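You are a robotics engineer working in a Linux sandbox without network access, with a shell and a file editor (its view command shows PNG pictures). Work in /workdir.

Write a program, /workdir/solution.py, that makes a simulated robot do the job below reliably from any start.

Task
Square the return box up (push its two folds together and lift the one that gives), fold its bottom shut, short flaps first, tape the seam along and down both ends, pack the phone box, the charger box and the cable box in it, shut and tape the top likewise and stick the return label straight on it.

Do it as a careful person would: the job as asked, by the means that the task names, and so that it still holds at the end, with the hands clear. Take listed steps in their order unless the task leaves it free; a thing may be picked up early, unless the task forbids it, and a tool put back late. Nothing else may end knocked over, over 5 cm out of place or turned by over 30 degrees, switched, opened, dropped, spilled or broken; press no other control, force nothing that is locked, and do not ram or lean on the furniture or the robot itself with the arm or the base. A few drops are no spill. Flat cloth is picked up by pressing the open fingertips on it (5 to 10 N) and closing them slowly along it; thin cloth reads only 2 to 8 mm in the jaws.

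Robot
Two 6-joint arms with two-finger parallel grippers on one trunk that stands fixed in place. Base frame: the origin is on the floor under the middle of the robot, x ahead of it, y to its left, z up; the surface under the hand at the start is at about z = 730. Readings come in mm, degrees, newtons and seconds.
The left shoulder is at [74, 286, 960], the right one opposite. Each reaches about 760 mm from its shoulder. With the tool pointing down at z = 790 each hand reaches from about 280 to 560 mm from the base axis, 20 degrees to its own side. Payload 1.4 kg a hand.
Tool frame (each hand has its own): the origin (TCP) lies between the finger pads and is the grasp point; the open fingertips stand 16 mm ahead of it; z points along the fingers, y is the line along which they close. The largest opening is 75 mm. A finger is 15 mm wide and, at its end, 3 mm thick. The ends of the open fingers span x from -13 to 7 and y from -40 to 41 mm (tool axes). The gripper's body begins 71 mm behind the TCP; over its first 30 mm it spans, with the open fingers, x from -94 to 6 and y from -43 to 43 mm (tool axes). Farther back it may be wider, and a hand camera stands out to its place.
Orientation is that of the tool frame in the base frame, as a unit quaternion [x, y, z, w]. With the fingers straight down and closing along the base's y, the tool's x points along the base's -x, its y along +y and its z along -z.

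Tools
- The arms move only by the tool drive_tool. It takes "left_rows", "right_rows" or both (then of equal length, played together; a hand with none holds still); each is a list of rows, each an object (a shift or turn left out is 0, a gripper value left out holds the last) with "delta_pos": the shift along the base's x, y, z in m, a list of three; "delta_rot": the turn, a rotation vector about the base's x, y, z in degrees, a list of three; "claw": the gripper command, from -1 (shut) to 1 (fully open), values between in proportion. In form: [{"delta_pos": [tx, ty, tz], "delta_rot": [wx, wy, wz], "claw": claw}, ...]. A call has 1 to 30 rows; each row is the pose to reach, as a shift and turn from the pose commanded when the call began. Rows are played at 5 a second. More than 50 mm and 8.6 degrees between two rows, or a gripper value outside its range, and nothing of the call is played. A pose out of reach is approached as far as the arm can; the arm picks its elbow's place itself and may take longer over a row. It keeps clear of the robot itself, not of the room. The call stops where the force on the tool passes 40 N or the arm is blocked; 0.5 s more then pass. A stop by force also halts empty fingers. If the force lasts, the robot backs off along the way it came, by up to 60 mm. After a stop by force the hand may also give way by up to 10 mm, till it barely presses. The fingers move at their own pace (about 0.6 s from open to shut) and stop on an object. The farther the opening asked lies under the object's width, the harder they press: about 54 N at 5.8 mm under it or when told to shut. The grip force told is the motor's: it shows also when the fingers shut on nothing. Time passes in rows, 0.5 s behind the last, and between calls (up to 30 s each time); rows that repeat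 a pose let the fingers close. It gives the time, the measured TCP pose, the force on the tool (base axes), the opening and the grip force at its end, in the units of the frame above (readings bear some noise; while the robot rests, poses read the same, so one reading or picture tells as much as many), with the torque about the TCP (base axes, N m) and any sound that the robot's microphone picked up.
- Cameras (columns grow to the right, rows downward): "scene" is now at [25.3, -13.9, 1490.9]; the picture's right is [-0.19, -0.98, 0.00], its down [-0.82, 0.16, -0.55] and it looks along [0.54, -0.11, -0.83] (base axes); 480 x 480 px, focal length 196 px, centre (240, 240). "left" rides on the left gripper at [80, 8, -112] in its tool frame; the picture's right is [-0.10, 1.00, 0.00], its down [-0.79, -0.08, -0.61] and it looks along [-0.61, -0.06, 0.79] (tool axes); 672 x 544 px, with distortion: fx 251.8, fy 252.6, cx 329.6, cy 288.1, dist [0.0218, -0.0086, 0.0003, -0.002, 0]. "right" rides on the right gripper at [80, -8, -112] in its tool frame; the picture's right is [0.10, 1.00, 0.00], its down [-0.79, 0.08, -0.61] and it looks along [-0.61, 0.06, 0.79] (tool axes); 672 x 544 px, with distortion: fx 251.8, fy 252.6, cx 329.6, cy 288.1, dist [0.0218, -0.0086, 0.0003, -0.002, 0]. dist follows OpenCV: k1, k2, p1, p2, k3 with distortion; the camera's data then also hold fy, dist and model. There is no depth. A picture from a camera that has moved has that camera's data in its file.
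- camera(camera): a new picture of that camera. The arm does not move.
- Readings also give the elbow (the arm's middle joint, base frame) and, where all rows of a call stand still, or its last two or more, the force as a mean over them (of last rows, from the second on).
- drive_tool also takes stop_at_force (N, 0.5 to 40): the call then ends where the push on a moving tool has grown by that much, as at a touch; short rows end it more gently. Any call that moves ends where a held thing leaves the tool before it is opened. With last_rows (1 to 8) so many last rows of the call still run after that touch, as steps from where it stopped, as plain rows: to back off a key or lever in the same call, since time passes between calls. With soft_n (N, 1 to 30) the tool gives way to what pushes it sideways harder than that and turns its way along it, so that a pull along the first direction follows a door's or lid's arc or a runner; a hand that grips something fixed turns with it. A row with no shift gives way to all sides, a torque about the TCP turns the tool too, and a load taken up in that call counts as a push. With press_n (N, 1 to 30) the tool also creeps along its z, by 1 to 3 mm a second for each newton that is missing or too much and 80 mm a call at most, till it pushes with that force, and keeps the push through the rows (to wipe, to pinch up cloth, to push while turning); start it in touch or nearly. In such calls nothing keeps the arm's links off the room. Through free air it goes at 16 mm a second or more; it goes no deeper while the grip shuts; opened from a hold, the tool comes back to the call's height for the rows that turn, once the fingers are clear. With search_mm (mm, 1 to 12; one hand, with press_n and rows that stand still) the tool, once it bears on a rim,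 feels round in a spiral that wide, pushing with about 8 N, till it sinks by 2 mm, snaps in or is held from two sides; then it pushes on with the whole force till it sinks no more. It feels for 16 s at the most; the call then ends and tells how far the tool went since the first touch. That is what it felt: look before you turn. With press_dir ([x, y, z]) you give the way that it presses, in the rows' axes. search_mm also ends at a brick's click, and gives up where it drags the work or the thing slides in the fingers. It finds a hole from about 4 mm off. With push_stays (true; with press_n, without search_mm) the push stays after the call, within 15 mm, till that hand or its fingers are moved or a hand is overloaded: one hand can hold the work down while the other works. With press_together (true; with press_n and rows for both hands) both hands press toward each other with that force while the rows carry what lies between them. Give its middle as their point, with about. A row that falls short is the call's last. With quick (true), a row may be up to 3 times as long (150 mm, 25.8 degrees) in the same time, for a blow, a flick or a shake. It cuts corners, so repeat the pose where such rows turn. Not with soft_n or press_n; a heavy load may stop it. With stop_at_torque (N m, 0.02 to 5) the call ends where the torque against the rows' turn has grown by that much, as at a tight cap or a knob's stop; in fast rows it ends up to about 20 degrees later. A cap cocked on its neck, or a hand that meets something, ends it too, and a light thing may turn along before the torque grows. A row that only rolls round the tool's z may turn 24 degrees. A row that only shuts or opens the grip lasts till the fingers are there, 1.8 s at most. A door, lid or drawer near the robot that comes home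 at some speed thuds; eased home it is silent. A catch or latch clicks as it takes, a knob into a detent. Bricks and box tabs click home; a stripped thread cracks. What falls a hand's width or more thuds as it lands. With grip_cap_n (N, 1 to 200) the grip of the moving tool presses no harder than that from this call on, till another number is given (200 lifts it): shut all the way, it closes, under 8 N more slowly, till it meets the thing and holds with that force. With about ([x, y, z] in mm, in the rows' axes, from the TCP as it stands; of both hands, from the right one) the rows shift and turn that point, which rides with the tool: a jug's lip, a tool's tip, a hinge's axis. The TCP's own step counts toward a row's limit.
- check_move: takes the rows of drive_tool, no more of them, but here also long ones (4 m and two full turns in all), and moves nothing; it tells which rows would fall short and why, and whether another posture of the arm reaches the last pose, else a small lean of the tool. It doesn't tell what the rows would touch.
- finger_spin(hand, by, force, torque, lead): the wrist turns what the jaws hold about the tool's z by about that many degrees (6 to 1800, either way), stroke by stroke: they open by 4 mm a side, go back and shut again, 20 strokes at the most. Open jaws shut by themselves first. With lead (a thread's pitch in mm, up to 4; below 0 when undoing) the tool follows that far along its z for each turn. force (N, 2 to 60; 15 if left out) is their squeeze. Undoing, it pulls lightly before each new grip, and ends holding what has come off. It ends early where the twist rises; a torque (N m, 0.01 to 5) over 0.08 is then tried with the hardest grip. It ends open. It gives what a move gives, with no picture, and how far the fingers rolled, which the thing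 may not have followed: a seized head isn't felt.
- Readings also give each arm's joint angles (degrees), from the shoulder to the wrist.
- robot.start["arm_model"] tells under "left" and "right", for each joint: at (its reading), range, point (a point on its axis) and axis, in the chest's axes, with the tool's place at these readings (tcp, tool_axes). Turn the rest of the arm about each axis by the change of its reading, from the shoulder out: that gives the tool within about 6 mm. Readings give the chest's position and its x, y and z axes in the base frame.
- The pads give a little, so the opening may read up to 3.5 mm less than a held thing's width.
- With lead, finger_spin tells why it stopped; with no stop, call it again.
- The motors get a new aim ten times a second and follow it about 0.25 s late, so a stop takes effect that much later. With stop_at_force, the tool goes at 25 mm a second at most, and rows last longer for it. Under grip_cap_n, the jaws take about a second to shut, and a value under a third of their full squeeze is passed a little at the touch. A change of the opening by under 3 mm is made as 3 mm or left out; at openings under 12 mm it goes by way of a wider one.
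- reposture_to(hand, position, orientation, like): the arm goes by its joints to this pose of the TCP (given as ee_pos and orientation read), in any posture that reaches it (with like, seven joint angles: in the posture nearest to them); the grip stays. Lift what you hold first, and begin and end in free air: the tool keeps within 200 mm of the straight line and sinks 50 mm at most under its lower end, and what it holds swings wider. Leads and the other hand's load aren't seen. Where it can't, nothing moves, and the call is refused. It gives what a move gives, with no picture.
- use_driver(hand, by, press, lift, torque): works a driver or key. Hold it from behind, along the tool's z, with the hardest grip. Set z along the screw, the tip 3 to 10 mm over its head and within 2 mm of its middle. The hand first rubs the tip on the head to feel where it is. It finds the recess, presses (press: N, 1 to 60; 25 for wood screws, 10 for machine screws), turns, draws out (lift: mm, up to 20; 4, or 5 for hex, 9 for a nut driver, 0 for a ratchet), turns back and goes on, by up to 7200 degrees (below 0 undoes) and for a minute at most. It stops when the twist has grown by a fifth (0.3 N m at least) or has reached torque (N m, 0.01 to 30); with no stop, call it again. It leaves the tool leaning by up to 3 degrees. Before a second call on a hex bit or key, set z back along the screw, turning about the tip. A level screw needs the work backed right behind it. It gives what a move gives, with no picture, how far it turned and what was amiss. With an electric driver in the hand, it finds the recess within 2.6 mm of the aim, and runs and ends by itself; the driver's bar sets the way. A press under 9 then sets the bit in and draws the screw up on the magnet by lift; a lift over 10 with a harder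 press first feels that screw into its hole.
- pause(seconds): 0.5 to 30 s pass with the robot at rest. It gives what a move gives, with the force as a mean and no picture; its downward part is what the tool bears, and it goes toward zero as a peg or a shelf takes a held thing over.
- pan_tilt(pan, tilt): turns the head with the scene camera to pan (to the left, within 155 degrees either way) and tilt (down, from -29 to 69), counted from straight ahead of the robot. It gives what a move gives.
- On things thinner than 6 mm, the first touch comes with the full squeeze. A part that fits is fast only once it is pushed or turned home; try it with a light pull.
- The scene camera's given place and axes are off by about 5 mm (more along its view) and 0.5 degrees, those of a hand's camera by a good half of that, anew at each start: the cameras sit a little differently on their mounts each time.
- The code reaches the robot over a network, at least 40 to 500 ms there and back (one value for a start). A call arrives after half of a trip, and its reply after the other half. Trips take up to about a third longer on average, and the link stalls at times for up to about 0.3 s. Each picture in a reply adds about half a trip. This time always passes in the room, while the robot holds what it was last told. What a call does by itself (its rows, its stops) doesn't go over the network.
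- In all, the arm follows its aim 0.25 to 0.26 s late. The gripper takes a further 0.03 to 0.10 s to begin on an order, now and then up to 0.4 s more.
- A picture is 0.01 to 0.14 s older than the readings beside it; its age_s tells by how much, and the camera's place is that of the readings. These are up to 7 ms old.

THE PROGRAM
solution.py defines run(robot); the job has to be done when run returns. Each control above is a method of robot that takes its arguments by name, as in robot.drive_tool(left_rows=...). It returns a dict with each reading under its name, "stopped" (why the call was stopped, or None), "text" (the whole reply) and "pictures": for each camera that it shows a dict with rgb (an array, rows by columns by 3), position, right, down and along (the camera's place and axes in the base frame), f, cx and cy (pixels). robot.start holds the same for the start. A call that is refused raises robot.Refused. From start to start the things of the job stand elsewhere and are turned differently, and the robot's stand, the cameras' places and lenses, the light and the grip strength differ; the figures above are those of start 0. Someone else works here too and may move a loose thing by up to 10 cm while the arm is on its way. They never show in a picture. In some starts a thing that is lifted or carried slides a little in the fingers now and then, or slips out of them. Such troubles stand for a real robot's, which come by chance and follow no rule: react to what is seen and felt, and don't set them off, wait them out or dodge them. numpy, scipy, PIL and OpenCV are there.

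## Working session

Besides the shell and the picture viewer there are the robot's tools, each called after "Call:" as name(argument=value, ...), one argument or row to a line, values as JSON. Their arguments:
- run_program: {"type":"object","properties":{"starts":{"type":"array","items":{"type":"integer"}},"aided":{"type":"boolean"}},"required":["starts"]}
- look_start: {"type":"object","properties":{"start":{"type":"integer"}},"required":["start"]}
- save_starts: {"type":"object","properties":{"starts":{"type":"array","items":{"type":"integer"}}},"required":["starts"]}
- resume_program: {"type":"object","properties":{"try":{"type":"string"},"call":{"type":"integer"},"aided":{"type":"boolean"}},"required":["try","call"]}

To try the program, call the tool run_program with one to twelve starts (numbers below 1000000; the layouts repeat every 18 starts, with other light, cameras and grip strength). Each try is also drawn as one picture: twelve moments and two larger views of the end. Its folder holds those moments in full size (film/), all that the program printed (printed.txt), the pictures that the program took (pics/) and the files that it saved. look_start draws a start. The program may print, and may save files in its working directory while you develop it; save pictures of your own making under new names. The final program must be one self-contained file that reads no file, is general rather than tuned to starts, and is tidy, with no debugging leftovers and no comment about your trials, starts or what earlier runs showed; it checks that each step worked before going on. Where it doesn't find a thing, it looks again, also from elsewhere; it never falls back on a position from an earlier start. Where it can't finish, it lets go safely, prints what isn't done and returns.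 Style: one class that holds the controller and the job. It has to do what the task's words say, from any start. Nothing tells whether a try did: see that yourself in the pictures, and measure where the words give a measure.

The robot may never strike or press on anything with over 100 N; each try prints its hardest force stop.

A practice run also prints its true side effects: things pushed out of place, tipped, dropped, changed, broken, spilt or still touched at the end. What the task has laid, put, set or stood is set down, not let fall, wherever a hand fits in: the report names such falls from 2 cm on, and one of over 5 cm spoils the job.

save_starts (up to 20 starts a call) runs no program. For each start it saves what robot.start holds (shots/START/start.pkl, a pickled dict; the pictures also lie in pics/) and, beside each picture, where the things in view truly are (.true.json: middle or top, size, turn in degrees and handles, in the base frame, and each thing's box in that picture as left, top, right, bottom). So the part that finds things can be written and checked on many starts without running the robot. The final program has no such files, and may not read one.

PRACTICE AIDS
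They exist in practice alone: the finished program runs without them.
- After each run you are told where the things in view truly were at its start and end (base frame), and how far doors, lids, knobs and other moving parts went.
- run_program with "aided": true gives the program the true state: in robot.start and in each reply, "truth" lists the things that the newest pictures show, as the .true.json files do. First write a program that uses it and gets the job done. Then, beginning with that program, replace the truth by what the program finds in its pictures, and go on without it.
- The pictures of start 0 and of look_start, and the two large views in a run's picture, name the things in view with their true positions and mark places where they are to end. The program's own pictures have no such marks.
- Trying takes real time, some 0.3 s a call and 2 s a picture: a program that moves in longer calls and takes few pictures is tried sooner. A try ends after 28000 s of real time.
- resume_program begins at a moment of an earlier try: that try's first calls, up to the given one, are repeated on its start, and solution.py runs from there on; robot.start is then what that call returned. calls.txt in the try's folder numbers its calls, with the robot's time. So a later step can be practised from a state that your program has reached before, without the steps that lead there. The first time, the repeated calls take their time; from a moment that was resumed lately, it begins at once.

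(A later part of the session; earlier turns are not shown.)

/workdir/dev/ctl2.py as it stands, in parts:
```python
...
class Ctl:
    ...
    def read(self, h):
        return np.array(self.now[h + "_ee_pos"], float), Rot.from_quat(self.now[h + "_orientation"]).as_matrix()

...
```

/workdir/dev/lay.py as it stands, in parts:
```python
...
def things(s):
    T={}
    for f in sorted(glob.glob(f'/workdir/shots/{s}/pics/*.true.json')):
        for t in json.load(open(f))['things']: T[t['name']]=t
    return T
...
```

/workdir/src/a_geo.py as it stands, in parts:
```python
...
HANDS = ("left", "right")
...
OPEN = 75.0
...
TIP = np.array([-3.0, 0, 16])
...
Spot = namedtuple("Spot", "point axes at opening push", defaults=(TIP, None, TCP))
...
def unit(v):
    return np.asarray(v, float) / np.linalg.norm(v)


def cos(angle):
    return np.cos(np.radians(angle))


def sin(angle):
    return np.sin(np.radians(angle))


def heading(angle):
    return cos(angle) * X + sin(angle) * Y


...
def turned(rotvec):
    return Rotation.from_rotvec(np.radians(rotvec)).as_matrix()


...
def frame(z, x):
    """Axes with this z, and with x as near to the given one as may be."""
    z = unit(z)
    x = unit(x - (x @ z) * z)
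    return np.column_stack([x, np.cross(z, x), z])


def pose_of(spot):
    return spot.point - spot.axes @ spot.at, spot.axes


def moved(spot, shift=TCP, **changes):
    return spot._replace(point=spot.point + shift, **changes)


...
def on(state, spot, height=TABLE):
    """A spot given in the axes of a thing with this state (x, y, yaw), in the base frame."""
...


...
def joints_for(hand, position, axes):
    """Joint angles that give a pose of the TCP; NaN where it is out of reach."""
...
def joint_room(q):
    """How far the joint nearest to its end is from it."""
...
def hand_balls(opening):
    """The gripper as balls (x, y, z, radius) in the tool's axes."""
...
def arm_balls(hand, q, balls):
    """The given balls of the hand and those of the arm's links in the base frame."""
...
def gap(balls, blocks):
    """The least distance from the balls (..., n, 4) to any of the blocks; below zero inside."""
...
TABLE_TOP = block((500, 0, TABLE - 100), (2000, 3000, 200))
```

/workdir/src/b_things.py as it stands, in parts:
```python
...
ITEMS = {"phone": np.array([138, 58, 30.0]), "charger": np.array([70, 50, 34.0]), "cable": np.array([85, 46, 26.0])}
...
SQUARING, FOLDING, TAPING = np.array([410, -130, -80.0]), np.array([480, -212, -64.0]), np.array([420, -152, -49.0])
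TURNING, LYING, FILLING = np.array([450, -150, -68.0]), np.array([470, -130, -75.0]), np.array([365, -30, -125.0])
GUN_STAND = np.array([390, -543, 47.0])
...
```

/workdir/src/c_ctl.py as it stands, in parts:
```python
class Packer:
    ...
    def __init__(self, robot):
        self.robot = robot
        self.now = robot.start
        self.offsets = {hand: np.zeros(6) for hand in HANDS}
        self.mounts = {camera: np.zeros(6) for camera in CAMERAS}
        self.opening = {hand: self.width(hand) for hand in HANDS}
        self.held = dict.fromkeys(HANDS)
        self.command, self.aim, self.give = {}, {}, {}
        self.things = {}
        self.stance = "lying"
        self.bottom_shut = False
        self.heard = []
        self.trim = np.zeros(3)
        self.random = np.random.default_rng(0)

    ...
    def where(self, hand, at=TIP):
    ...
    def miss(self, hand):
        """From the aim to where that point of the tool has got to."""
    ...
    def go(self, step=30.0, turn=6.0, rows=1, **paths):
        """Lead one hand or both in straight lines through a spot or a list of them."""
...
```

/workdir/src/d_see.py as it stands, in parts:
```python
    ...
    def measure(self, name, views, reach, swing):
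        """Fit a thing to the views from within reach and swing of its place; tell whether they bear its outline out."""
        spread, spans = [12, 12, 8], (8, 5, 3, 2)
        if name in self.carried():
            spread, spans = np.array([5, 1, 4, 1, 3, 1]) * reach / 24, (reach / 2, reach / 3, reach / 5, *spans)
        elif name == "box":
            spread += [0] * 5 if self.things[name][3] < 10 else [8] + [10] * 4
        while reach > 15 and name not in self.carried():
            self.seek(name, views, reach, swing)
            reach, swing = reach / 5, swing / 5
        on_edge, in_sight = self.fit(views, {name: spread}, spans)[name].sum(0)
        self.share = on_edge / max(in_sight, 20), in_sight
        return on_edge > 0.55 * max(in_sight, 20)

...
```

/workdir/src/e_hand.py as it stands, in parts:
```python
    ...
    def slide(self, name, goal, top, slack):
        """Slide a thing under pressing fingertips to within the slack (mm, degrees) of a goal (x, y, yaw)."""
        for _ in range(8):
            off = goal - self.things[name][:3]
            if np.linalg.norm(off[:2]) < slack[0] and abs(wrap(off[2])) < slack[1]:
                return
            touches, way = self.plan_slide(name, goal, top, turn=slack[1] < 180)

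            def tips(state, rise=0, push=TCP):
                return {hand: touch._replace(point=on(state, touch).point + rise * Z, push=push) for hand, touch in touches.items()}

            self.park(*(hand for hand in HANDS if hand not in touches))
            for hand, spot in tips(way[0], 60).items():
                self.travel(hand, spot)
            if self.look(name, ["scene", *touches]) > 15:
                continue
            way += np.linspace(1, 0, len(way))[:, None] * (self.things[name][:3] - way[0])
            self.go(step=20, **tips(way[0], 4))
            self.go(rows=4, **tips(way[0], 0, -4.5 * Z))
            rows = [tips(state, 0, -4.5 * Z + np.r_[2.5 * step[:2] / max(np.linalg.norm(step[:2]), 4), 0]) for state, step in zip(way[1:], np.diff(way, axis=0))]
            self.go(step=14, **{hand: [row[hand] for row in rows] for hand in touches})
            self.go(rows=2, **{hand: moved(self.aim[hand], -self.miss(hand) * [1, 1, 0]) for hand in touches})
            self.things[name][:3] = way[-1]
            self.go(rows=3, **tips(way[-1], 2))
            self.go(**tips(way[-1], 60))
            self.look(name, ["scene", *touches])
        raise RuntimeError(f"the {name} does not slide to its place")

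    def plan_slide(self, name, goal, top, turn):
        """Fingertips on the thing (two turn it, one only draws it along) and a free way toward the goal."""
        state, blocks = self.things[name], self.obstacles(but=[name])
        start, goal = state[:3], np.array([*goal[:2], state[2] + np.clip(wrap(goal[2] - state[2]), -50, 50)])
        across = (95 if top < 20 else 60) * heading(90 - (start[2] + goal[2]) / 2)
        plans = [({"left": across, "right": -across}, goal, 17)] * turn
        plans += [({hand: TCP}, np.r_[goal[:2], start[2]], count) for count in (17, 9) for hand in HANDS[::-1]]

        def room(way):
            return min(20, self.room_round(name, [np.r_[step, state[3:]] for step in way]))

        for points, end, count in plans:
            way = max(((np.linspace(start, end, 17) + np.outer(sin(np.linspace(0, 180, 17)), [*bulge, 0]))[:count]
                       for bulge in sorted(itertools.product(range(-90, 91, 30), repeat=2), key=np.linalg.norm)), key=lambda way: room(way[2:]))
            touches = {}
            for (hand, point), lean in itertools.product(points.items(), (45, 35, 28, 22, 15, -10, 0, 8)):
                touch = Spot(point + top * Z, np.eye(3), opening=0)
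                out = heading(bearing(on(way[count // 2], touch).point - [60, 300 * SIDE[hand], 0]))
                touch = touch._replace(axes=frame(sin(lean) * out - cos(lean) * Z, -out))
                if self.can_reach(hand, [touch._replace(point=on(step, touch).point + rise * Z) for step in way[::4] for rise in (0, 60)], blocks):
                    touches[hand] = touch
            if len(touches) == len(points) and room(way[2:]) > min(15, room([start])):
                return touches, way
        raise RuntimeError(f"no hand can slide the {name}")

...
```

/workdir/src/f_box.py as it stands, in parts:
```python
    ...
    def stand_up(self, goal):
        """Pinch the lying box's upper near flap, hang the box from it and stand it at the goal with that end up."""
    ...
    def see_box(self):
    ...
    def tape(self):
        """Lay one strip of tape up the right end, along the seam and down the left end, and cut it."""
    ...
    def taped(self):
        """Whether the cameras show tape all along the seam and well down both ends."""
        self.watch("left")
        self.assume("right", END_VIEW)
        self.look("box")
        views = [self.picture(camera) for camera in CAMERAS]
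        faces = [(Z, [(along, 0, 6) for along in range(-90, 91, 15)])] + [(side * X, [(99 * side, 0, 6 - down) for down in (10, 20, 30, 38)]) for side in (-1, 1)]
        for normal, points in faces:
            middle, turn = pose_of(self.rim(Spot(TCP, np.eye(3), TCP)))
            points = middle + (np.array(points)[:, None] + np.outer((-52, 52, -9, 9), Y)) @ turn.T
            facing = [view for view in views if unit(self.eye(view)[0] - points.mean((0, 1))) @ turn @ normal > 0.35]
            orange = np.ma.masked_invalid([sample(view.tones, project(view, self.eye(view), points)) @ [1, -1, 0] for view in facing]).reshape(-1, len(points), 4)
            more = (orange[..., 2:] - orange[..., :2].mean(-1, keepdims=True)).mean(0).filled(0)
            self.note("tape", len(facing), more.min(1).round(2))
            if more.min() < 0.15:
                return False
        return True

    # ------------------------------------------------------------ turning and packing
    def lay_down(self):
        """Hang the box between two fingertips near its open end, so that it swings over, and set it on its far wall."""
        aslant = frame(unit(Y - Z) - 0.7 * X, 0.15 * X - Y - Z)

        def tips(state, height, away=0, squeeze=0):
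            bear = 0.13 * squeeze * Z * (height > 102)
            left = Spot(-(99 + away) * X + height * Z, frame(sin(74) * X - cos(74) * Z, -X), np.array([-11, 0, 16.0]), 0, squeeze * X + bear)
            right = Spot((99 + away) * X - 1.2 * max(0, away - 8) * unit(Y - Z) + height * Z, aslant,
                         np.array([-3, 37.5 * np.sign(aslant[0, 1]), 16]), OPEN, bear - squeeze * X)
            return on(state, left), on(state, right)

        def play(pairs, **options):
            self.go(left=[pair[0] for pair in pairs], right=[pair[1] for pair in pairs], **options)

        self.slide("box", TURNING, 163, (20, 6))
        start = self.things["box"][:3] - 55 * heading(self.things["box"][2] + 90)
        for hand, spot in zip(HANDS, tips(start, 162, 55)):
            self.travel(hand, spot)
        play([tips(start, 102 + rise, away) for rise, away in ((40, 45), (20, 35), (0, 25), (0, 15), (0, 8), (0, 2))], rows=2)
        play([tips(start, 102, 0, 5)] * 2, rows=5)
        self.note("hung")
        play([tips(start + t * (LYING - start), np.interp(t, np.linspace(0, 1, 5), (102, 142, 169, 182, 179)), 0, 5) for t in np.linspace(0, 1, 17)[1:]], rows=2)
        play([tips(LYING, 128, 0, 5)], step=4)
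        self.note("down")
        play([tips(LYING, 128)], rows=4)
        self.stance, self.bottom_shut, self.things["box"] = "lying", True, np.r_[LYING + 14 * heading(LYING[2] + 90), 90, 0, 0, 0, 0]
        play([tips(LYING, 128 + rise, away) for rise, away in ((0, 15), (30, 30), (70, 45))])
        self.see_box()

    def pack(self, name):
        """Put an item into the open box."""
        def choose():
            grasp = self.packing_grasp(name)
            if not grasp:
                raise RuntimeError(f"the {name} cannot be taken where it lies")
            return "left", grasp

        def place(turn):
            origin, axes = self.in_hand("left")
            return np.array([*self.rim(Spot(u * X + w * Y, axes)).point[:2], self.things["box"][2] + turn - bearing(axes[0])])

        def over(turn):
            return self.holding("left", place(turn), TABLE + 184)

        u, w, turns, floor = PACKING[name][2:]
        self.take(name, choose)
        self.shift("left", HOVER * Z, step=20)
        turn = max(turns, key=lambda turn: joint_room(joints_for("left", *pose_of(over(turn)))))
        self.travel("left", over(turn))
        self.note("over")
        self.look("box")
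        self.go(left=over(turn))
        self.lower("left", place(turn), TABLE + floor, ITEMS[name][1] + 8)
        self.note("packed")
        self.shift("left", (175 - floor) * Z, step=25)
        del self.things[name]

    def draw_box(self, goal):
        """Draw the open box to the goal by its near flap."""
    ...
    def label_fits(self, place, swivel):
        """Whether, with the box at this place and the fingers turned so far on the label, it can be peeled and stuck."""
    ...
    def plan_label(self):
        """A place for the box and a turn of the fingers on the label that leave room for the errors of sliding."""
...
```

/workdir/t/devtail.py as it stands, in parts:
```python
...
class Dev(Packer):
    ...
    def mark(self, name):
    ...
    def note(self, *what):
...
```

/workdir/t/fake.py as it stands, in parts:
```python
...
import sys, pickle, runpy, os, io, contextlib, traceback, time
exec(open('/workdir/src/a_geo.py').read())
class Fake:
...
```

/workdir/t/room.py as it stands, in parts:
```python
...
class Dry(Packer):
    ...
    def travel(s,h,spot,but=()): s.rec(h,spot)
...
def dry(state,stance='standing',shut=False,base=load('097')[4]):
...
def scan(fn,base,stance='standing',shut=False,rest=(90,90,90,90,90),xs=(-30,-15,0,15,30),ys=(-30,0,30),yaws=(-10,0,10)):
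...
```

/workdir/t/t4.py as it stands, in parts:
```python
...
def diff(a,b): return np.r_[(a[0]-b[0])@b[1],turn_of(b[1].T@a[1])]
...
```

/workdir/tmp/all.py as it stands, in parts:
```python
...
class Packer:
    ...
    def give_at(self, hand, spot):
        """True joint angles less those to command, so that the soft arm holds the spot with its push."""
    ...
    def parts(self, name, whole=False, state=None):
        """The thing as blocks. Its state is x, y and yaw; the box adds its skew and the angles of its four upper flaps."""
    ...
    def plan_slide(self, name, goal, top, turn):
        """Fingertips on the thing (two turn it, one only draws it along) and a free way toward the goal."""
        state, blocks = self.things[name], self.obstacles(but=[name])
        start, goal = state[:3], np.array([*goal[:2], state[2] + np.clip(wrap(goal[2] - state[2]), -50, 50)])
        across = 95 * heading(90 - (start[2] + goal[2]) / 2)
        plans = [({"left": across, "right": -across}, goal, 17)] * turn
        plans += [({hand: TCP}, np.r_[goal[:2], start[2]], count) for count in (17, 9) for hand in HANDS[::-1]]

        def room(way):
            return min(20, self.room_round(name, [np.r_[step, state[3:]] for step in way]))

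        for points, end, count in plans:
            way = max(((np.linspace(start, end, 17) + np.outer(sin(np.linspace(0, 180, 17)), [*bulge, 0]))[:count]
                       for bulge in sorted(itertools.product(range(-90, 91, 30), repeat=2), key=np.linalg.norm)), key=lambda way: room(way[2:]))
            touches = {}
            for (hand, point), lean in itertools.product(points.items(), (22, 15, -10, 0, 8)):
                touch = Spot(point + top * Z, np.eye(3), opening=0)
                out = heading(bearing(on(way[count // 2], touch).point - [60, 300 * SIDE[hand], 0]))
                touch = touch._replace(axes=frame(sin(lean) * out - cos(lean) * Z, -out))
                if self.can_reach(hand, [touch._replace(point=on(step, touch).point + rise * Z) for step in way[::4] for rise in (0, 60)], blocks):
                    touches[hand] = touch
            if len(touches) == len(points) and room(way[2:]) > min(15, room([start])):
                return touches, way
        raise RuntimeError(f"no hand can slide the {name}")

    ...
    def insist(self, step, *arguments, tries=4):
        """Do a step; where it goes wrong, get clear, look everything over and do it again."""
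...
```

```bash
cd /workdir && python3 - <<'E'
def sub(f,a,b,n=1):
    s=open(f).read(); assert a in s,(f,a); open(f,'w').write(s.replace(a,b,n))
sub('src/e_hand.py','''            rows = [tips(state, 0, -4.5 * Z + np.r_[2.5 * step[:2] / max(np.linalg.norm(step[:2]), 4), 0]) for state, step in zip(way[1:], np.diff(way, axis=0))]
            self.go(step=14, **{hand: [row[hand] for row in rows] for hand in touches})
            self.go(rows=2, **{hand: moved(self.aim[hand], -self.miss(hand) * [1, 1, 0]) for hand in touches})
''','''            paths = {hand: [tips(state)[hand] for state in way] for hand in touches}
            self.go(step=14, **{hand: [b._replace(push=2.2 * unit(b.point - a.point) - 4.5 * Z) for a, b in zip(path, path[1:])] for hand, path in paths.items()})
            for _ in range(3):
                short = {hand: (path[-1].point - self.where(hand)) * [1, 1, 0] for hand, path in paths.items()}
                self.note("slid", *short.values())
                if np.abs([*short.values()]).max() > 3:
                    self.go(rows=3, **{hand: moved(self.aim[hand], short[hand]) for hand in touches})
''')
sub('src/d_see.py','''            spread += [0] * 5 if self.things[name][3] < 10 else [8] + [10] * 4
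''','''            stiff = self.sealed or self.things[name][3] < 10
            spread += [0 if stiff or self.bottom_shut else 8] + [0 if stiff else 10] * 4
''')
sub('src/c_ctl.py','''        self.bottom_shut = False
''','''        self.bottom_shut = False
        self.sealed = False
''')
sub('src/f_box.py','''            if more.min() < 0.15:
                return False
        return True
''','''            if more.min() < 0.2:
                return False
        return True

    def seal(self):
        """Shut the creased flaps and tape them."""
        self.tape()
        if not self.taped():
            raise RuntimeError("the tape does not cover the seam and both ends")
        self.sealed, self.things["box"][3:] = True, 90
''')
sub('src/f_box.py','''        self.stance, self.bottom_shut, self.things["box"] = "lying", True, np.r_''','''        self.stance, self.bottom_shut, self.sealed = "lying", True, False
        self.things["box"] = np.r_''')
E
head -32 runs/100*/printed.txt | cut -c1-100; cat > t/s1.py <<'E'

RESUME, LOUD, RETRY, PEEK = ("100", "taped"), True, True, ()
def script(p):
    p.see_box(); p.sealed, p.things["box"][3:] = True, 90
    p.lay_down(); p.mark("lying")
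    p.stand_up(FILLING); p.mark("upright")
    for n in ITEMS:
        p.insist(p.pack, n); p.mark(n)
    p.draw_box(FOLDING); p.mark("drawn")
E
./mk s1
```

```text
MARK creased 222 t492
look#9 gun  391 -538 46 | err 0 4 0 | exp 4 1 0 | 0.82 136
   hold l[5 -1 3] w32.4 r[1 0 7] w21.9
   ready l[5 -1 3] w32.4 r[1 0 7] w21.9
inhand#10 gun  [ 0.3  0.1 -0.8  0.1  0.8  0. ] true-mine uwz 2 -2 5 | 0.71 80
look#11 box  429 -154 -48 94 92 92 89 85 | err 0 -1 1 4 2 2 -1 -5 | exp 0 1 -2 | 0.59 155
   roll (-135, -55, -20) [0. 0. 0.] l[5 -1 3] w32.4 r[-1 1 3] w21.9
   roll (-120, -57, -20) [ 0. -1.  0.] l[5 -1 3] w32.4 r[2 1 2] w21.9
   roll (-107, -57, -20, 4.5) [ 0. -1.  0.] l[4 -1 2] w32.4 r[0 0 5] w21.9
   roll (-107, -30, -20, 4.5, -1) [ 0. -0.  0.] l[4 -1 2] w32.4 r[-2 0 2] w21.9 rip
   roll (-107, -14, -20, 4, -1) [ 0. -0.  0.] l[4 -1 2] w32.4 r[-2 0 1] w21.9 rip rip
   roll (-108, 0, -20, 2.5, -1) [ 0. -0.  0.] l[4 -1 2] w32.4 r[-25 -3 9] w21.9 rip rip rip
   roll (-100, 15, -20, 1.2) [0. 2. 0.] l[4 -1 2] w32.4 r[-16 -3 3] w21.9 rip rip rip
   roll (-86, 16, -18, 0.8) [0. 3. 0.] l[4 -1 2] w32.4 r[-9 -2 5] w21.9 rip rip rip
   roll (-82, 13, -16, 0.8, 3.5) [0. 2. 0.] l[5 -1 3] w32.4 r[-8 -3 -5] w21.9 rip rip rip
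   roll (-72, 13, -15, 1, 5.5) [0. 3. 0.] l[5 -1 3] w32.4 r[-5 -4 -4] w21.9 rip rip rip rip
   roll (-40, 13, -10, 1, 6) [ 0.  3. -4.] l[5 -1 3] w32.4 r[-8 -5 -1] w21.9 rip rip rip rip rip
   roll (0, 13, -5, 1, 7) [ 0.  4. -4.] l[5 -1 3] w32.4 r[-6 -3 -1] w21.9 rip rip rip rip rip rip
   roll (45, 13, 15, 0, 6) [ 0.  4. -4.] l[-1 0 9] w0.0 r[1 -1 -1] w21.9 rip rip rip rip rip rip rip
   roll (82, 13, 35, 0, 5) [ 0.  2. -4.] l[-1 0 9] w0.0 r[0 -1 -1] w21.9 rip rip rip rip rip rip rip
   roll (100, 13, 37, 0, 3) [ 0.  2. -5.] l[-1 0 10] w0.0 r[-4 -3 -6] w21.9 rip rip rip rip rip rip 
   roll (112, 4, 38, 0, 1.5) [ 0.  2. -5.] l[-1 0 10] w0.0 r[-3 -3 -3] w21.9 rip rip rip rip rip rip
   roll (113, -12, 42, -1, 1.5) [ 0.  3. -5.] l[-1 0 10] w0.0 r[2 -4 -2] w21.9 rip rip rip rip rip r
   roll (111, -20, 46, -4, 1.5) [ 0.  3. -5.] l[-1 0 10] w0.0 r[0 -2 -1] w21.9 rip rip rip rip rip r
   roll (111, -30, 50, -6, 1.5) [ 0.  2. -5.] l[-1 0 10] w0.0 r[0 0 0] w21.9 rip rip rip rip rip rip
   roll (111, -57, 50, -6.5, 1.5) [ 0.  1. -5.] l[-1 1 9] w0.0 r[3 -1 0] w21.9 rip rip rip rip rip r
   roll (110, -57, 44, -6.5, 1.2) [ 0.  1. -5.] l[0 1 9] w0.0 r[3 -2 -1] w21.9
   roll (110, -57, 38, -6.5, 1.2) [ 0.  2. -5.] l[0 1 9] w0.0 r[2 -3 0] w21.9 snap
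   roll (130, -55, 32) [ 0.  2. -5.] l[0 1 9] w0.0 r[-1 4 4] w21.9 snap
   roll (122, 50, 15) [ 0. -2. -5.] l[0 1 9] w0.0 r[-2 6 5] w21.9 snap
MARK taped 274 t596
look#13 box  435 -154 -46 92 92 92 92 88 | err 1 0 0 2 2 2 2 -2 | exp -5 0 -2 | 0.94 268
1732 solution.py
```

Call:
resume_program(
  try="100_start7",
  call=274,
  aided=true,
)

```text
start 7: the program ran to its end; ended at 886 s after 137 calls; force stops 0; side effects: none; picture: runs/101_start7/film.png
truly, at the start (base frame, mm): return box middle [505.0, -211.0, 732.0], turned -106.0 degrees; phone box middle [645.0, 193.0, 745.0], turned 156.0 degrees; return box inside top [467.0, -199.0, 803.0], turned -106.0 degrees; charger box middle [359.0, 53.0, 747.0], turned -37.0 degrees; cable box middle [525.0, 16.0, 743.0], turned -146.0 degrees; return label middle [647.0, 22.0, 805.0], turned -92.0 degrees; return box front bottom flap middle [427.0, -188.0, 732.0], turned to 0.0 degrees (shut 90.0, open 0.0); return box left bottom flap middle [438.0, -165.0, 738.0], turned to 0.0 degrees (shut 90.0, open 0.0); return box back bottom flap middle [388.0, -322.0, 741.0], turned to 0.0 degrees (shut 90.0, open 0.0); return box left wall middle [512.0, -187.0, 738.0], turned to 2.0 degrees (shut 90.0, open 0.0); return box back wall middle [466.0, -345.0, 741.0], turned to 178.0 degrees (shut 90.0, open 0.0); return box left top flap middle [587.0, -209.0, 738.0], turned to 0.0 degrees (shut 90.0, open 0.0); return box front top flap middle [583.0, -234.0, 732.0], turned to 0.0 degrees (shut 90.0, open 0.0); return box back top flap middle [544.0, -368.0, 741.0], turned to 0.0 degrees (shut 90.0, open 0.0); label feeder middle [673.0, 21.0, 767.0], turned -92.0 degrees
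truly, at the end (base frame, mm): return box middle [389.0, -190.0, 846.0], turned -59.0 degrees; phone box middle [357.0, 201.0, 745.0], turned 180.0 degrees; return box inside top [450.0, -153.0, 886.0], turned -59.0 degrees; charger box middle [500.0, 197.0, 747.0], turned 0.0 degrees; cable box middle [332.0, 288.0, 743.0], turned -1.0 degrees; return label middle [647.0, 22.0, 805.0], turned -92.0 degrees; return box left bottom flap middle [419.0, -101.0, 888.0], turned to 89.8 degrees (shut 90.0, open 0.0); return box front bottom flap middle [419.0, -172.0, 892.0], turned to 90.1 degrees (shut 90.0, open 0.0); return box right bottom flap middle [482.0, -206.0, 888.0], turned to 89.8 degrees (shut 90.0, open 0.0); return box back bottom flap middle [481.0, -135.0, 892.0], turned to 90.1 degrees (shut 90.0, open 0.0); return box left wall middle [401.0, -70.0, 846.0], turned to 89.7 degrees (shut 90.0, open 0.0); return box right wall middle [500.0, -237.0, 846.0], turned to 89.7 degrees (shut 90.0, open 0.0); return box back wall middle [512.0, -117.0, 846.0], turned to 90.3 degrees (shut 90.0, open 0.0); return box left top flap middle [401.0, -70.0, 769.0], turned to 0.0 degrees (shut 90.0, open 0.0); return box right top flap middle [500.0, -237.0, 769.0], turned to 0.0 degrees (shut 90.0, open 0.0); return box front top flap middle [388.0, -190.0, 765.0], turned to -0.5 degrees (shut 90.0, open 0.0)
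truly, parts that move: return box front bottom flap turns from 90 (shut) to 0 (open) degrees: 0 at the start, -0.7 to 90.3 on the way, 90.1 at the end; return box left bottom flap turns from 90 (shut) to 0 (open) degrees: 0 at the start, 0 to 117.5 on the way, 89.8 at the end; return box back bottom flap turns from 90 (shut) to 0 (open) degrees: 0 at the start, -0.8 to 90.3 on the way, 90.1 at the end; return box left wall turns from 90 (shut) to 0 (open) degrees: 2 at the start, 2 to 91.2 on the way, 89.7 at the end; return box back wall turns from 90 (shut) to 0 (open) degrees: 178 at the start, 88.8 to 178 on the way, 90.3 at the end; return box left top flap turns from 90 (shut) to 0 (open) degrees: 0 at the start, 0 to 0 on the way, 0 at the end; return box front top flap turns from 90 (shut) to 0 (open) degrees: 0 at the start, -1.2 to 1.8 on the way, -0.5 at the end; return box back top flap turns from 90 (shut) to 0 (open) degrees: 0 at the start, -1.2 to 2.3 on the way, 1.7 at the end
| exp 0 0 0 | 0.72 371
   slid [10.2 -0.3 -0. ] [-7.6  0.9 -0. ] l[-7 -8 8] w0.0 r[6 5 3] w0.0 snap
   slid [ 0.6  0.8 -0. ] [-3.9 -0.2 -0. ] l[-6 -9 8] w0.0 r[8 8 3] w0.0 snap
   slid [-2.7  1.1 -0. ] [-1.1 -0.3 -0. ] l[-4 -7 8] w0.0 r[8 9 3] w0.0 snap
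look#18 box  442 -151 -50 90 90 90 90 90 | err 0 -1 0 0 0 0 0 0 | exp 8 1 -18 | 0.71 359
look#21 box  442 -151 -51 90 90 90 90 90 | err 1 0 0 0 0 0 0 0 | exp 0 0 0 | 0.72 364
   slid [ 9.3  2.1 -0. ] [-8.1  0.9 -0. ] l[-4 -9 7] w0.0 r[6 6 3] w0.0 snap
   slid [-1.2  1.6 -0. ] [-2.1 -0.  -0. ] l[-2 -9 8] w0.0 r[7 7 3] w0.0 snap
   slid [-1.2  1.6 -0. ] [-2.1 -0.  -0. ] l[-2 -9 8] w0.0 r[7 7 3] w0.0 snap
look#24 box  444 -151 -53 90 90 90 90 90 | err 0 -1 0 0 0 0 0 0 | exp 6 1 -15 | 0.73 354
look#27 box  443 -151 -53 90 90 90 90 90 | err 0 -1 0 0 0 0 0 0 | exp 0 0 0 | 0.73 361
   slid [10.3 -0.6 -0. ] [-7.5  1.9 -0. ] l[-7 -8 8] w0.0 r[6 5 3] w0.0 snap
   slid [-2.5 -0.4 -0. ] [-2.1 -0.2 -0. ] l[-6 -6 8] w0.0 r[7 7 3] w0.0 snap
   slid [-2.5 -0.4 -0. ] [-2.1 -0.2 -0. ] l[-6 -6 8] w0.0 r[7 7 3] w0.0 snap
look#30 box  447 -153 -56 90 90 90 90 90 | err 0 -1 0 0 0 0 0 0 | exp 3 3 -12 | 0.74 358
look#33 box  447 -153 -56 90 90 90 90 90 | err 0 -1 0 0 0 0 0 0 | exp 0 0 0 | 0.75 380
   slid [ 8.7  0.1 -0. ] [-7.4  1.8 -0. ] l[-5 -7 8] w0.0 r[6 5 2] w0.0 snap
   slid [ 1. -0. -0.] [-2.6 -0.1 -0. ] l[-5 -8 8] w0.0 r[7 7 3] w0.0 snap
   slid [ 1. -0. -0.] [-2.6 -0.1 -0. ] l[-5 -8 8] w0.0 r[7 7 3] w0.0 snap
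look#36 box  448 -152 -56 90 90 90 90 90 | err 0 0 0 0 0 0 0 0 | exp 2 2 -12 | 0.75 355
look#39 box  448 -152 -57 90 90 90 90 90 | err 1 0 0 0 0 0 0 0 | exp 0 0 0 | 0.76 376
   slid [ 7.2  3.  -0. ] [-6.6  1.6 -0. ] l[-1 -8 9] w0.0 r[5 5 3] w0.0 snap
   slid [ 1.2 -0.1 -0. ] [-1.5 -1.2 -0. ] l[-2 -9 8] w0.0 r[5 7 3] w0.0 snap
   slid [ 1.2 -0.1 -0. ] [-1.5 -1.2 -0. ] l[-2 -9 8] w0.0 r[5 7 3] w0.0 snap
look#42 box  450 -152 -59 90 90 90 90 90 | err 0 0 0 0 0 0 0 0 | exp 0 2 -9 | 0.77 359
look#45 box  450 -152 -59 90 90 90 90 90 | err 0 0 0 0 0 0 0 0 | exp 0 0 0 | 0.76 378
   slid [ 6.  -0.2 -0. ] [-6.9  1.  -0. ] l[-3 -5 8] w0.0 r[4 5 3] w0.0 snap
   slid [ 2.2  0.4 -0. ] [-3.   0.9 -0. ] l[-4 -7 8] w0.0 r[7 8 3] w0.0 snap
   slid [-0.2  0.4 -0. ] [-0.  -0.4 -0. ] l[-4 -7 8] w0.0 r[6 8 3] w0.0 snap
look#48 box  450 -151 -59 90 90 90 90 90 | err 0 0 0 0 0 0 0 0 | exp 0 1 -9 | 0.76 372
ERR 411 RuntimeError('the box does not slide to its place') [('script', 1728), ('lay_down', 1424), ('slide', 1017)]
end 411 t884 cpu 18
```

```bash
cd /workdir && sed -n 547,578p dev/lib.py; grep -h -i "shove\|^box" runs/08[3-7]*/printed.txt | cut -c1-150 | head -14
```

```text
def dragbox(c, m, u, to, az):
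    h = "left"
    def hand(m, u):
        return m - 80 * np.cross(Z, u) - 45 * u + 58 * Z, frame(-Z + 0.9 * u + 0.2 * np.cross(Z, u), -u)
    p, R = hand(m, u)
    c.swing(h, p - 60 * R[:, 2] + 50 * Z, R, 0.2)
    c.go(h, p - 50 * R[:, 2] + 10 * Z)
    c.go(h, p, step=20)
    c.grip(h, -1, 5, grip_cap_n=200); c.show("pinch", [h])
    m2, u2 = np.r_[to, m[2]], dirn(az)
    c.play({h: [hand(m + (m2 - m) * k, unit(u + (u2 - u) * k)) + (None,) for k in np.linspace(0, 1, 20)]})
    c.grip(h, 0, 3)
    p, R = hand(m2, u2)
    c.go(h, p - 60 * R[:, 2] + 25 * Z)
    c.mem["expect"] = m2; c.mem["expect_u"] = u2

def shove(c, m, u, to, az):
    h = "right"
    def hand(m, u, z):
        return at(m + (6 + z) * Z, frame(-Z + 0.15 * X, -np.cross(Z, u)))
    c.swing(h, *hand(m, u, 60), 1)
    c.go(h, *hand(m, u, 4), step=20)
    c.loads[h] = [(TIP, 4 * Z)]
    c.go(h, *hand(m, u, 0), n=4)
    m2, u2 = np.r_[to, m[2]], dirn(az)
    c.loads[h] = [(TIP, 4 * Z - 2 * unit(m2 - m))]
    c.go(h, *hand(m2, u2, 0), step=10)
    c.loads[h] = []
    c.go(h, *hand(m2, u2, 0), n=3)
    c.go(h, *hand(m2, u2, 80))
    c.mem["expect"] = m2; c.mem["expect_u"] = u2

box #405 [ 454. -166.  777.] u az -56 el -0 v [ 0. -0.  1.] walls 90 90 90 bot lrfb 90 ? 90 90 top 90 90 90 90
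box #357 [ 455. -166.  777.] u az -56 el 0 v [-0.  0.  1.] walls 90 90 90 bot lrfb 90 ? 90 90 top 90 90 90 90
box #357 [ 455. -166.  777.] u az -56 el -0 v [ 0. -0.  1.] walls 90 90 ? bot lrfb 90 ? ? ? top 90 ? 90 90
box #405 [ 454. -166.  777.] u az -56 el -0 v [-0. -0.  1.] walls 90 90 90 bot lrfb ? ? ? ? top 90 90 90 90
box #413 [ 437. -238.  777.] u az -46 el 0 v [0. 0. 1.] walls 90 90 90 bot lrfb ? ? ? ? top 90 90 90 90
box #434 [ 438. -238.  777.] u az -46 el -0 v [ 0. -0.  1.] walls 90 90 90 bot lrfb 90 ? ? ? top 90 90 90 90
box #442 [ 480. -225.  777.] u az -60 el -0 v [ 0. -0.  1.] walls 90 90 90 bot lrfb 90 ? ? ? top 90 90 90 90
```

```bash
cd /workdir && python3 - <<'E'
def sub(f,a,b,n=1):
    s=open(f).read(); assert a in s,(f,a); open(f,'w').write(s.replace(a,b,n))
s=open('src/f_box.py').read()
a=s.index('    def lay_down'); b=s.index('    def pack(')
s=s[:a]+'''    def lay_down(self):
        """Hang the box between two fingertips near its open end, so that it swings over, and set it on its far wall."""
        def tips(share, height, away=0, squeeze=0):
            ahead = unit(Y - (0.45 + 0.55 * share) * Z)
            aslant, bear = frame(ahead - 0.7 * X, 0.15 * X + np.cross(ahead, X)), 0.13 * squeeze * Z * (height > 102)
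            left = Spot(-(99 + away) * X + height * Z, frame(sin(74) * X - cos(74) * Z, -X), np.array([-11, 0, 16.0]), 0, squeeze * X + bear)
            right = Spot((99 + away) * X - 1.2 * max(0, away - 8) * ahead + height * Z, aslant,
                         np.array([-3, 37.5 * np.sign(aslant[0, 1]), 16]), OPEN, bear - squeeze * X)
            return [on(start + share * (LYING - start), spot) for spot in (left, right)]

        def play(pairs, **options):
            self.go(left=[pair[0] for pair in pairs], right=[pair[1] for pair in pairs], **options)

        start = self.things["box"][:3] - 55 * heading(self.things["box"][2] + 90)
        for hand, spot in zip(HANDS, tips(0, 135, 50)):
            self.travel(hand, spot)
        play([tips(0, 102 + rise, away) for rise, away in ((15, 35), (0, 25), (0, 15), (0, 8), (0, 2))], rows=2)
        play([tips(0, 102, 0, 5)] * 2, rows=5)
        self.note("hung")
        play([tips(share, np.interp(share, np.linspace(0, 1, 5), (102, 142, 169, 182, 179)), 0, 5) for share in np.linspace(0, 1, 17)[1:]], rows=2)
        play([tips(1, 128, 0, 5)], step=4)
        self.note("down")
        play([tips(1, 128)], rows=4)
        self.stance, self.bottom_shut, self.sealed = "lying", True, False
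        self.things["box"] = np.r_[LYING + 14 * heading(LYING[2] + 90), 90, 0, 0, 0, 0]
        play([tips(1, 128 + rise, away) for rise, away in ((0, 15), (30, 30), (70, 45))])
        self.see_box()

'''+s[b:]
open('src/f_box.py','w').write(s)
sub('src/b_things.py','''TURNING, LYING, FILLING = np.array([450, -150, -68.0]), ''','''LYING, FILLING = ''')
sub('src/e_hand.py','(45, 35, 28, 22, 15, -10, 0, 8)','(22, 15, -10, 0, 8)')
E
cd t; cat > t11.py <<'E'
exec(open('room.py').read())
kw=dict(xs=(-15,0,15,30),ys=(-20,0,20),yaws=(-6,0,6))
print('lay'); scan(lambda p:p.lay_down(),TAPING,**kw)
class D2(Dry):
    def rec(s,h,sp):
        Dry.rec(s,h,sp)
        if h=='right' and len(s.g)<8: s.g.append(round(float(gap(arm_balls(h,joints_for(h,*pose_of(sp)),hand_balls(75)[hand_balls(75)[:,1]*np.sign(sp.at[1])<30]),s.parts('box')+[TABLE_TOP]))))
p=dry(np.r_[TAPING,90,90,90,90,90]); p.__class__=D2; p.g=[]; p.lay_down(); print(p.g)
for s in (0,3,5,9,10,12):
    p=dry(np.r_[435,-154,-46,90,90,90,90,90],shut=True); p.things={'box':p.things['box'],**{n:TRUE[s][n].astype(float) for n in('label','leaflet')},'gun':GUN_STAND}; t=time.time()
    try:
        pl=p.plan_label(); print(s,pl,[w for w in range(-30,31,5) if p.label_fits(pl,w)],'t%.0f'%(time.time()-t))
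    except RuntimeError as e: print(s,e,time.time()-t)
E
python3 t11.py
```

```text
lay
yaw -55 y -172  -8r5:1425  -6r5:1425  -3r5:1425  -1r5:1425
yaw -55 y -152  -3r5:1425   0r5:1425   3r5:1425   5r5:1425
yaw -55 y -132   4r5:1425   7r5:1425  10l3:1426  11l3:1426
yaw -49 y -172 -14r5:1425 -12r5:1425 -10r5:1425  -9r5:1425
yaw -49 y -152 -10r5:1425  -8r5:1425  -6r5:1425  -4r5:1425
yaw -49 y -132  -5r5:1425  -3r5:1425  -1r5:1425   1r5:1425
yaw -43 y -172 -19r5:1425 -18r5:1425 -19r3:1425 -21r3:1425
yaw -43 y -152 -16r5:1425 -14r5:1425 -14r3:1425 -15r3:1425
yaw -43 y -132 -12r5:1425 -10r5:1425  -9r5:1425 -10r3:1425
[67, 50, 39, 28, 20, 20, 20, 20]
0 [ 465. -210.  -46.] [-30, -25, -20, -15, -10, -5, 0] t1
3 [ 450. -190.  -46.] [-30, -25, -20, -15, -10] t1
5 [ 480. -270.  -46.] [-30, -25, -20, -15, -10, -5, 0] t2
9 [ 495. -150.  -46.] [25, 30] t2
10 [ 465. -250.  -46.] [-30, -25, -20, -15, -10, -5, 0] t2
12 [ 465. -270.  -46.] [-30, -25, -20, -15, -10] t3
```

```bash
cd /workdir/t; cat > t11.py <<'E'
exec(open('room.py').read())
p=dry(np.r_[TAPING,90,90,90,90,90]); R=[]
starts=[np.r_[np.array([x,y])-55*heading(a+90)[:2],a] for x,y,a in((435,-154,-46),(445,-165,-43),(420,-140,-54))]
for al,ph,roll in itertools.product((20,25,30,35),range(0,151,15),(-30,-15,0,15,30,150,165,180,195,210)):
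    ahead=cos(ph)*Y-sin(ph)*Z; ax=frame(cos(al)*ahead-sin(al)*X,np.cross(ahead,X))@turned(roll*Z)
    b=hand_balls(0); loc=(b[:,:3]-TIP)@ax.T; out=(loc[:,0]-b[:,3]); out=out[b[:,2]<0].min()-out[b[:,2]>10].min()
    def rm(states):
        r=[]
        for st,h,aw in states:
            s=on(st,Spot((99+aw)*X+h*Z,ax,TIP,0,-5*X*(aw==0))); q=joints_for('right',*pose_of(s))
            r.append(-99 if np.isnan(q[0]) else min(joint_room(q),joint_room(q-p.give_at('right',s))))
        return round(min(r))
    R.append((rm([(s,102+u,aw) for s in starts for u,aw in((0,0),(20,25))]),rm([(LYING,179,0),(LYING,128,0),(LYING,150,30)]),round(out),al,ph,roll))
for r in sorted(R,key=lambda r:-min(r[0],r[1],5*r[2]+5))[:14]: print(r)
print(sorted([r for r in R if r[2]>=0])[-6:])
E
python3 t11.py
```

```text
(23, 40, 2, 25, 30, 15)
(23, 39, 2, 25, 30, 30)
(21, 45, 2, 25, 45, 15)
(20, 44, 2, 25, 45, 30)
(13, 35, 5, 30, 30, 0)
(12, 34, 5, 30, 30, 15)
(11, 40, 5, 30, 45, 0)
(10, 28, 1, 25, 15, 0)
(10, 29, 2, 25, 15, 15)
(10, 30, 2, 25, 15, 30)
(23, 41, 1, 25, 30, 0)
(23, 46, 1, 25, 45, 0)
(12, 44, 1, 25, 60, 0)
(10, 44, 2, 25, 60, 15)
[(23, -14, 2, 25, 30, 150), (23, 39, 2, 25, 30, 30), (23, 40, 2, 25, 30, 15), (23, 41, 1, 25, 30, 0), (23, 46, 1, 25, 45, 0), (24, -10, 2, 25, 45, 150)]
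```

```bash
cd /workdir && python3 - <<'E'
exec(open('src/a_geo.py').read())
ahead=cos(38)*Y-sin(38)*Z; ax=frame(cos(24)*ahead-sin(24)*X,np.cross(ahead,X))@turned(12*Z); print(ax.round(2))
s=open('src/f_box.py').read()
a=s.index('        def tips(share'); b=s.index('        def play(pairs')
s=s[:a]+'''        def tips(share, height, away=0, squeeze=0):
            ahead, bear = cos(38) * Y - sin(38) * Z, 0.13 * squeeze * Z * (height > 102)
            aslant = frame(cos(24) * ahead - sin(24) * X, np.cross(ahead, X)) @ turned(12 * Z)
            left = Spot(-(99 + away) * X + height * Z, frame(sin(74) * X - cos(74) * Z, -X), np.array([-11, 0, 16.0]), 0, bear + squeeze * X)
            right = Spot((99 + away) * X + height * Z, aslant, np.array([6, 3, 16.0]), 0, bear - squeeze * X)
            return [on(start + share * (LYING - start), spot) for spot in (left, right)]

'''+s[b:]
s=s.replace('tips(0, 135, 50))','tips(0, 125, 42))').replace('((15, 35), (0, 25), (0, 15), (0, 8), (0, 2))','((5, 28), (0, 15), (0, 8), (0, 2))')
open('src/f_box.py','w').write(s)
E
cd t; cat > t11.py <<'E'
exec(open('room.py').read())
kw=dict(xs=(-15,0,15,30),ys=(-20,20),yaws=(-6,0,6))
print('lay'); scan(lambda p:p.lay_down(),TAPING,**kw)
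E
python3 t11.py
```

```text
[[-0.19 -0.89 -0.41]
 [-0.67 -0.19  0.72]
 [-0.72  0.41 -0.56]]
lay
yaw -55 y -172  14l3:1425  15l3:1425  16l3:1425  18l3:1425
yaw -55 y -132   8l3:1425   9l3:1425  11l3:1425  12l3:1425
yaw -49 y -172  17l3:1425  18l3:1425  19l3:1425  20l3:1425
yaw -49 y -132  11l3:1425  12l3:1425  13l3:1425  14l3:1425
yaw -43 y -172  21l3:1428  21l3:1428  20r3:1424  18r3:1424
yaw -43 y -132  15l3:1426  15l3:1426  16l3:1425  17l3:1425
```

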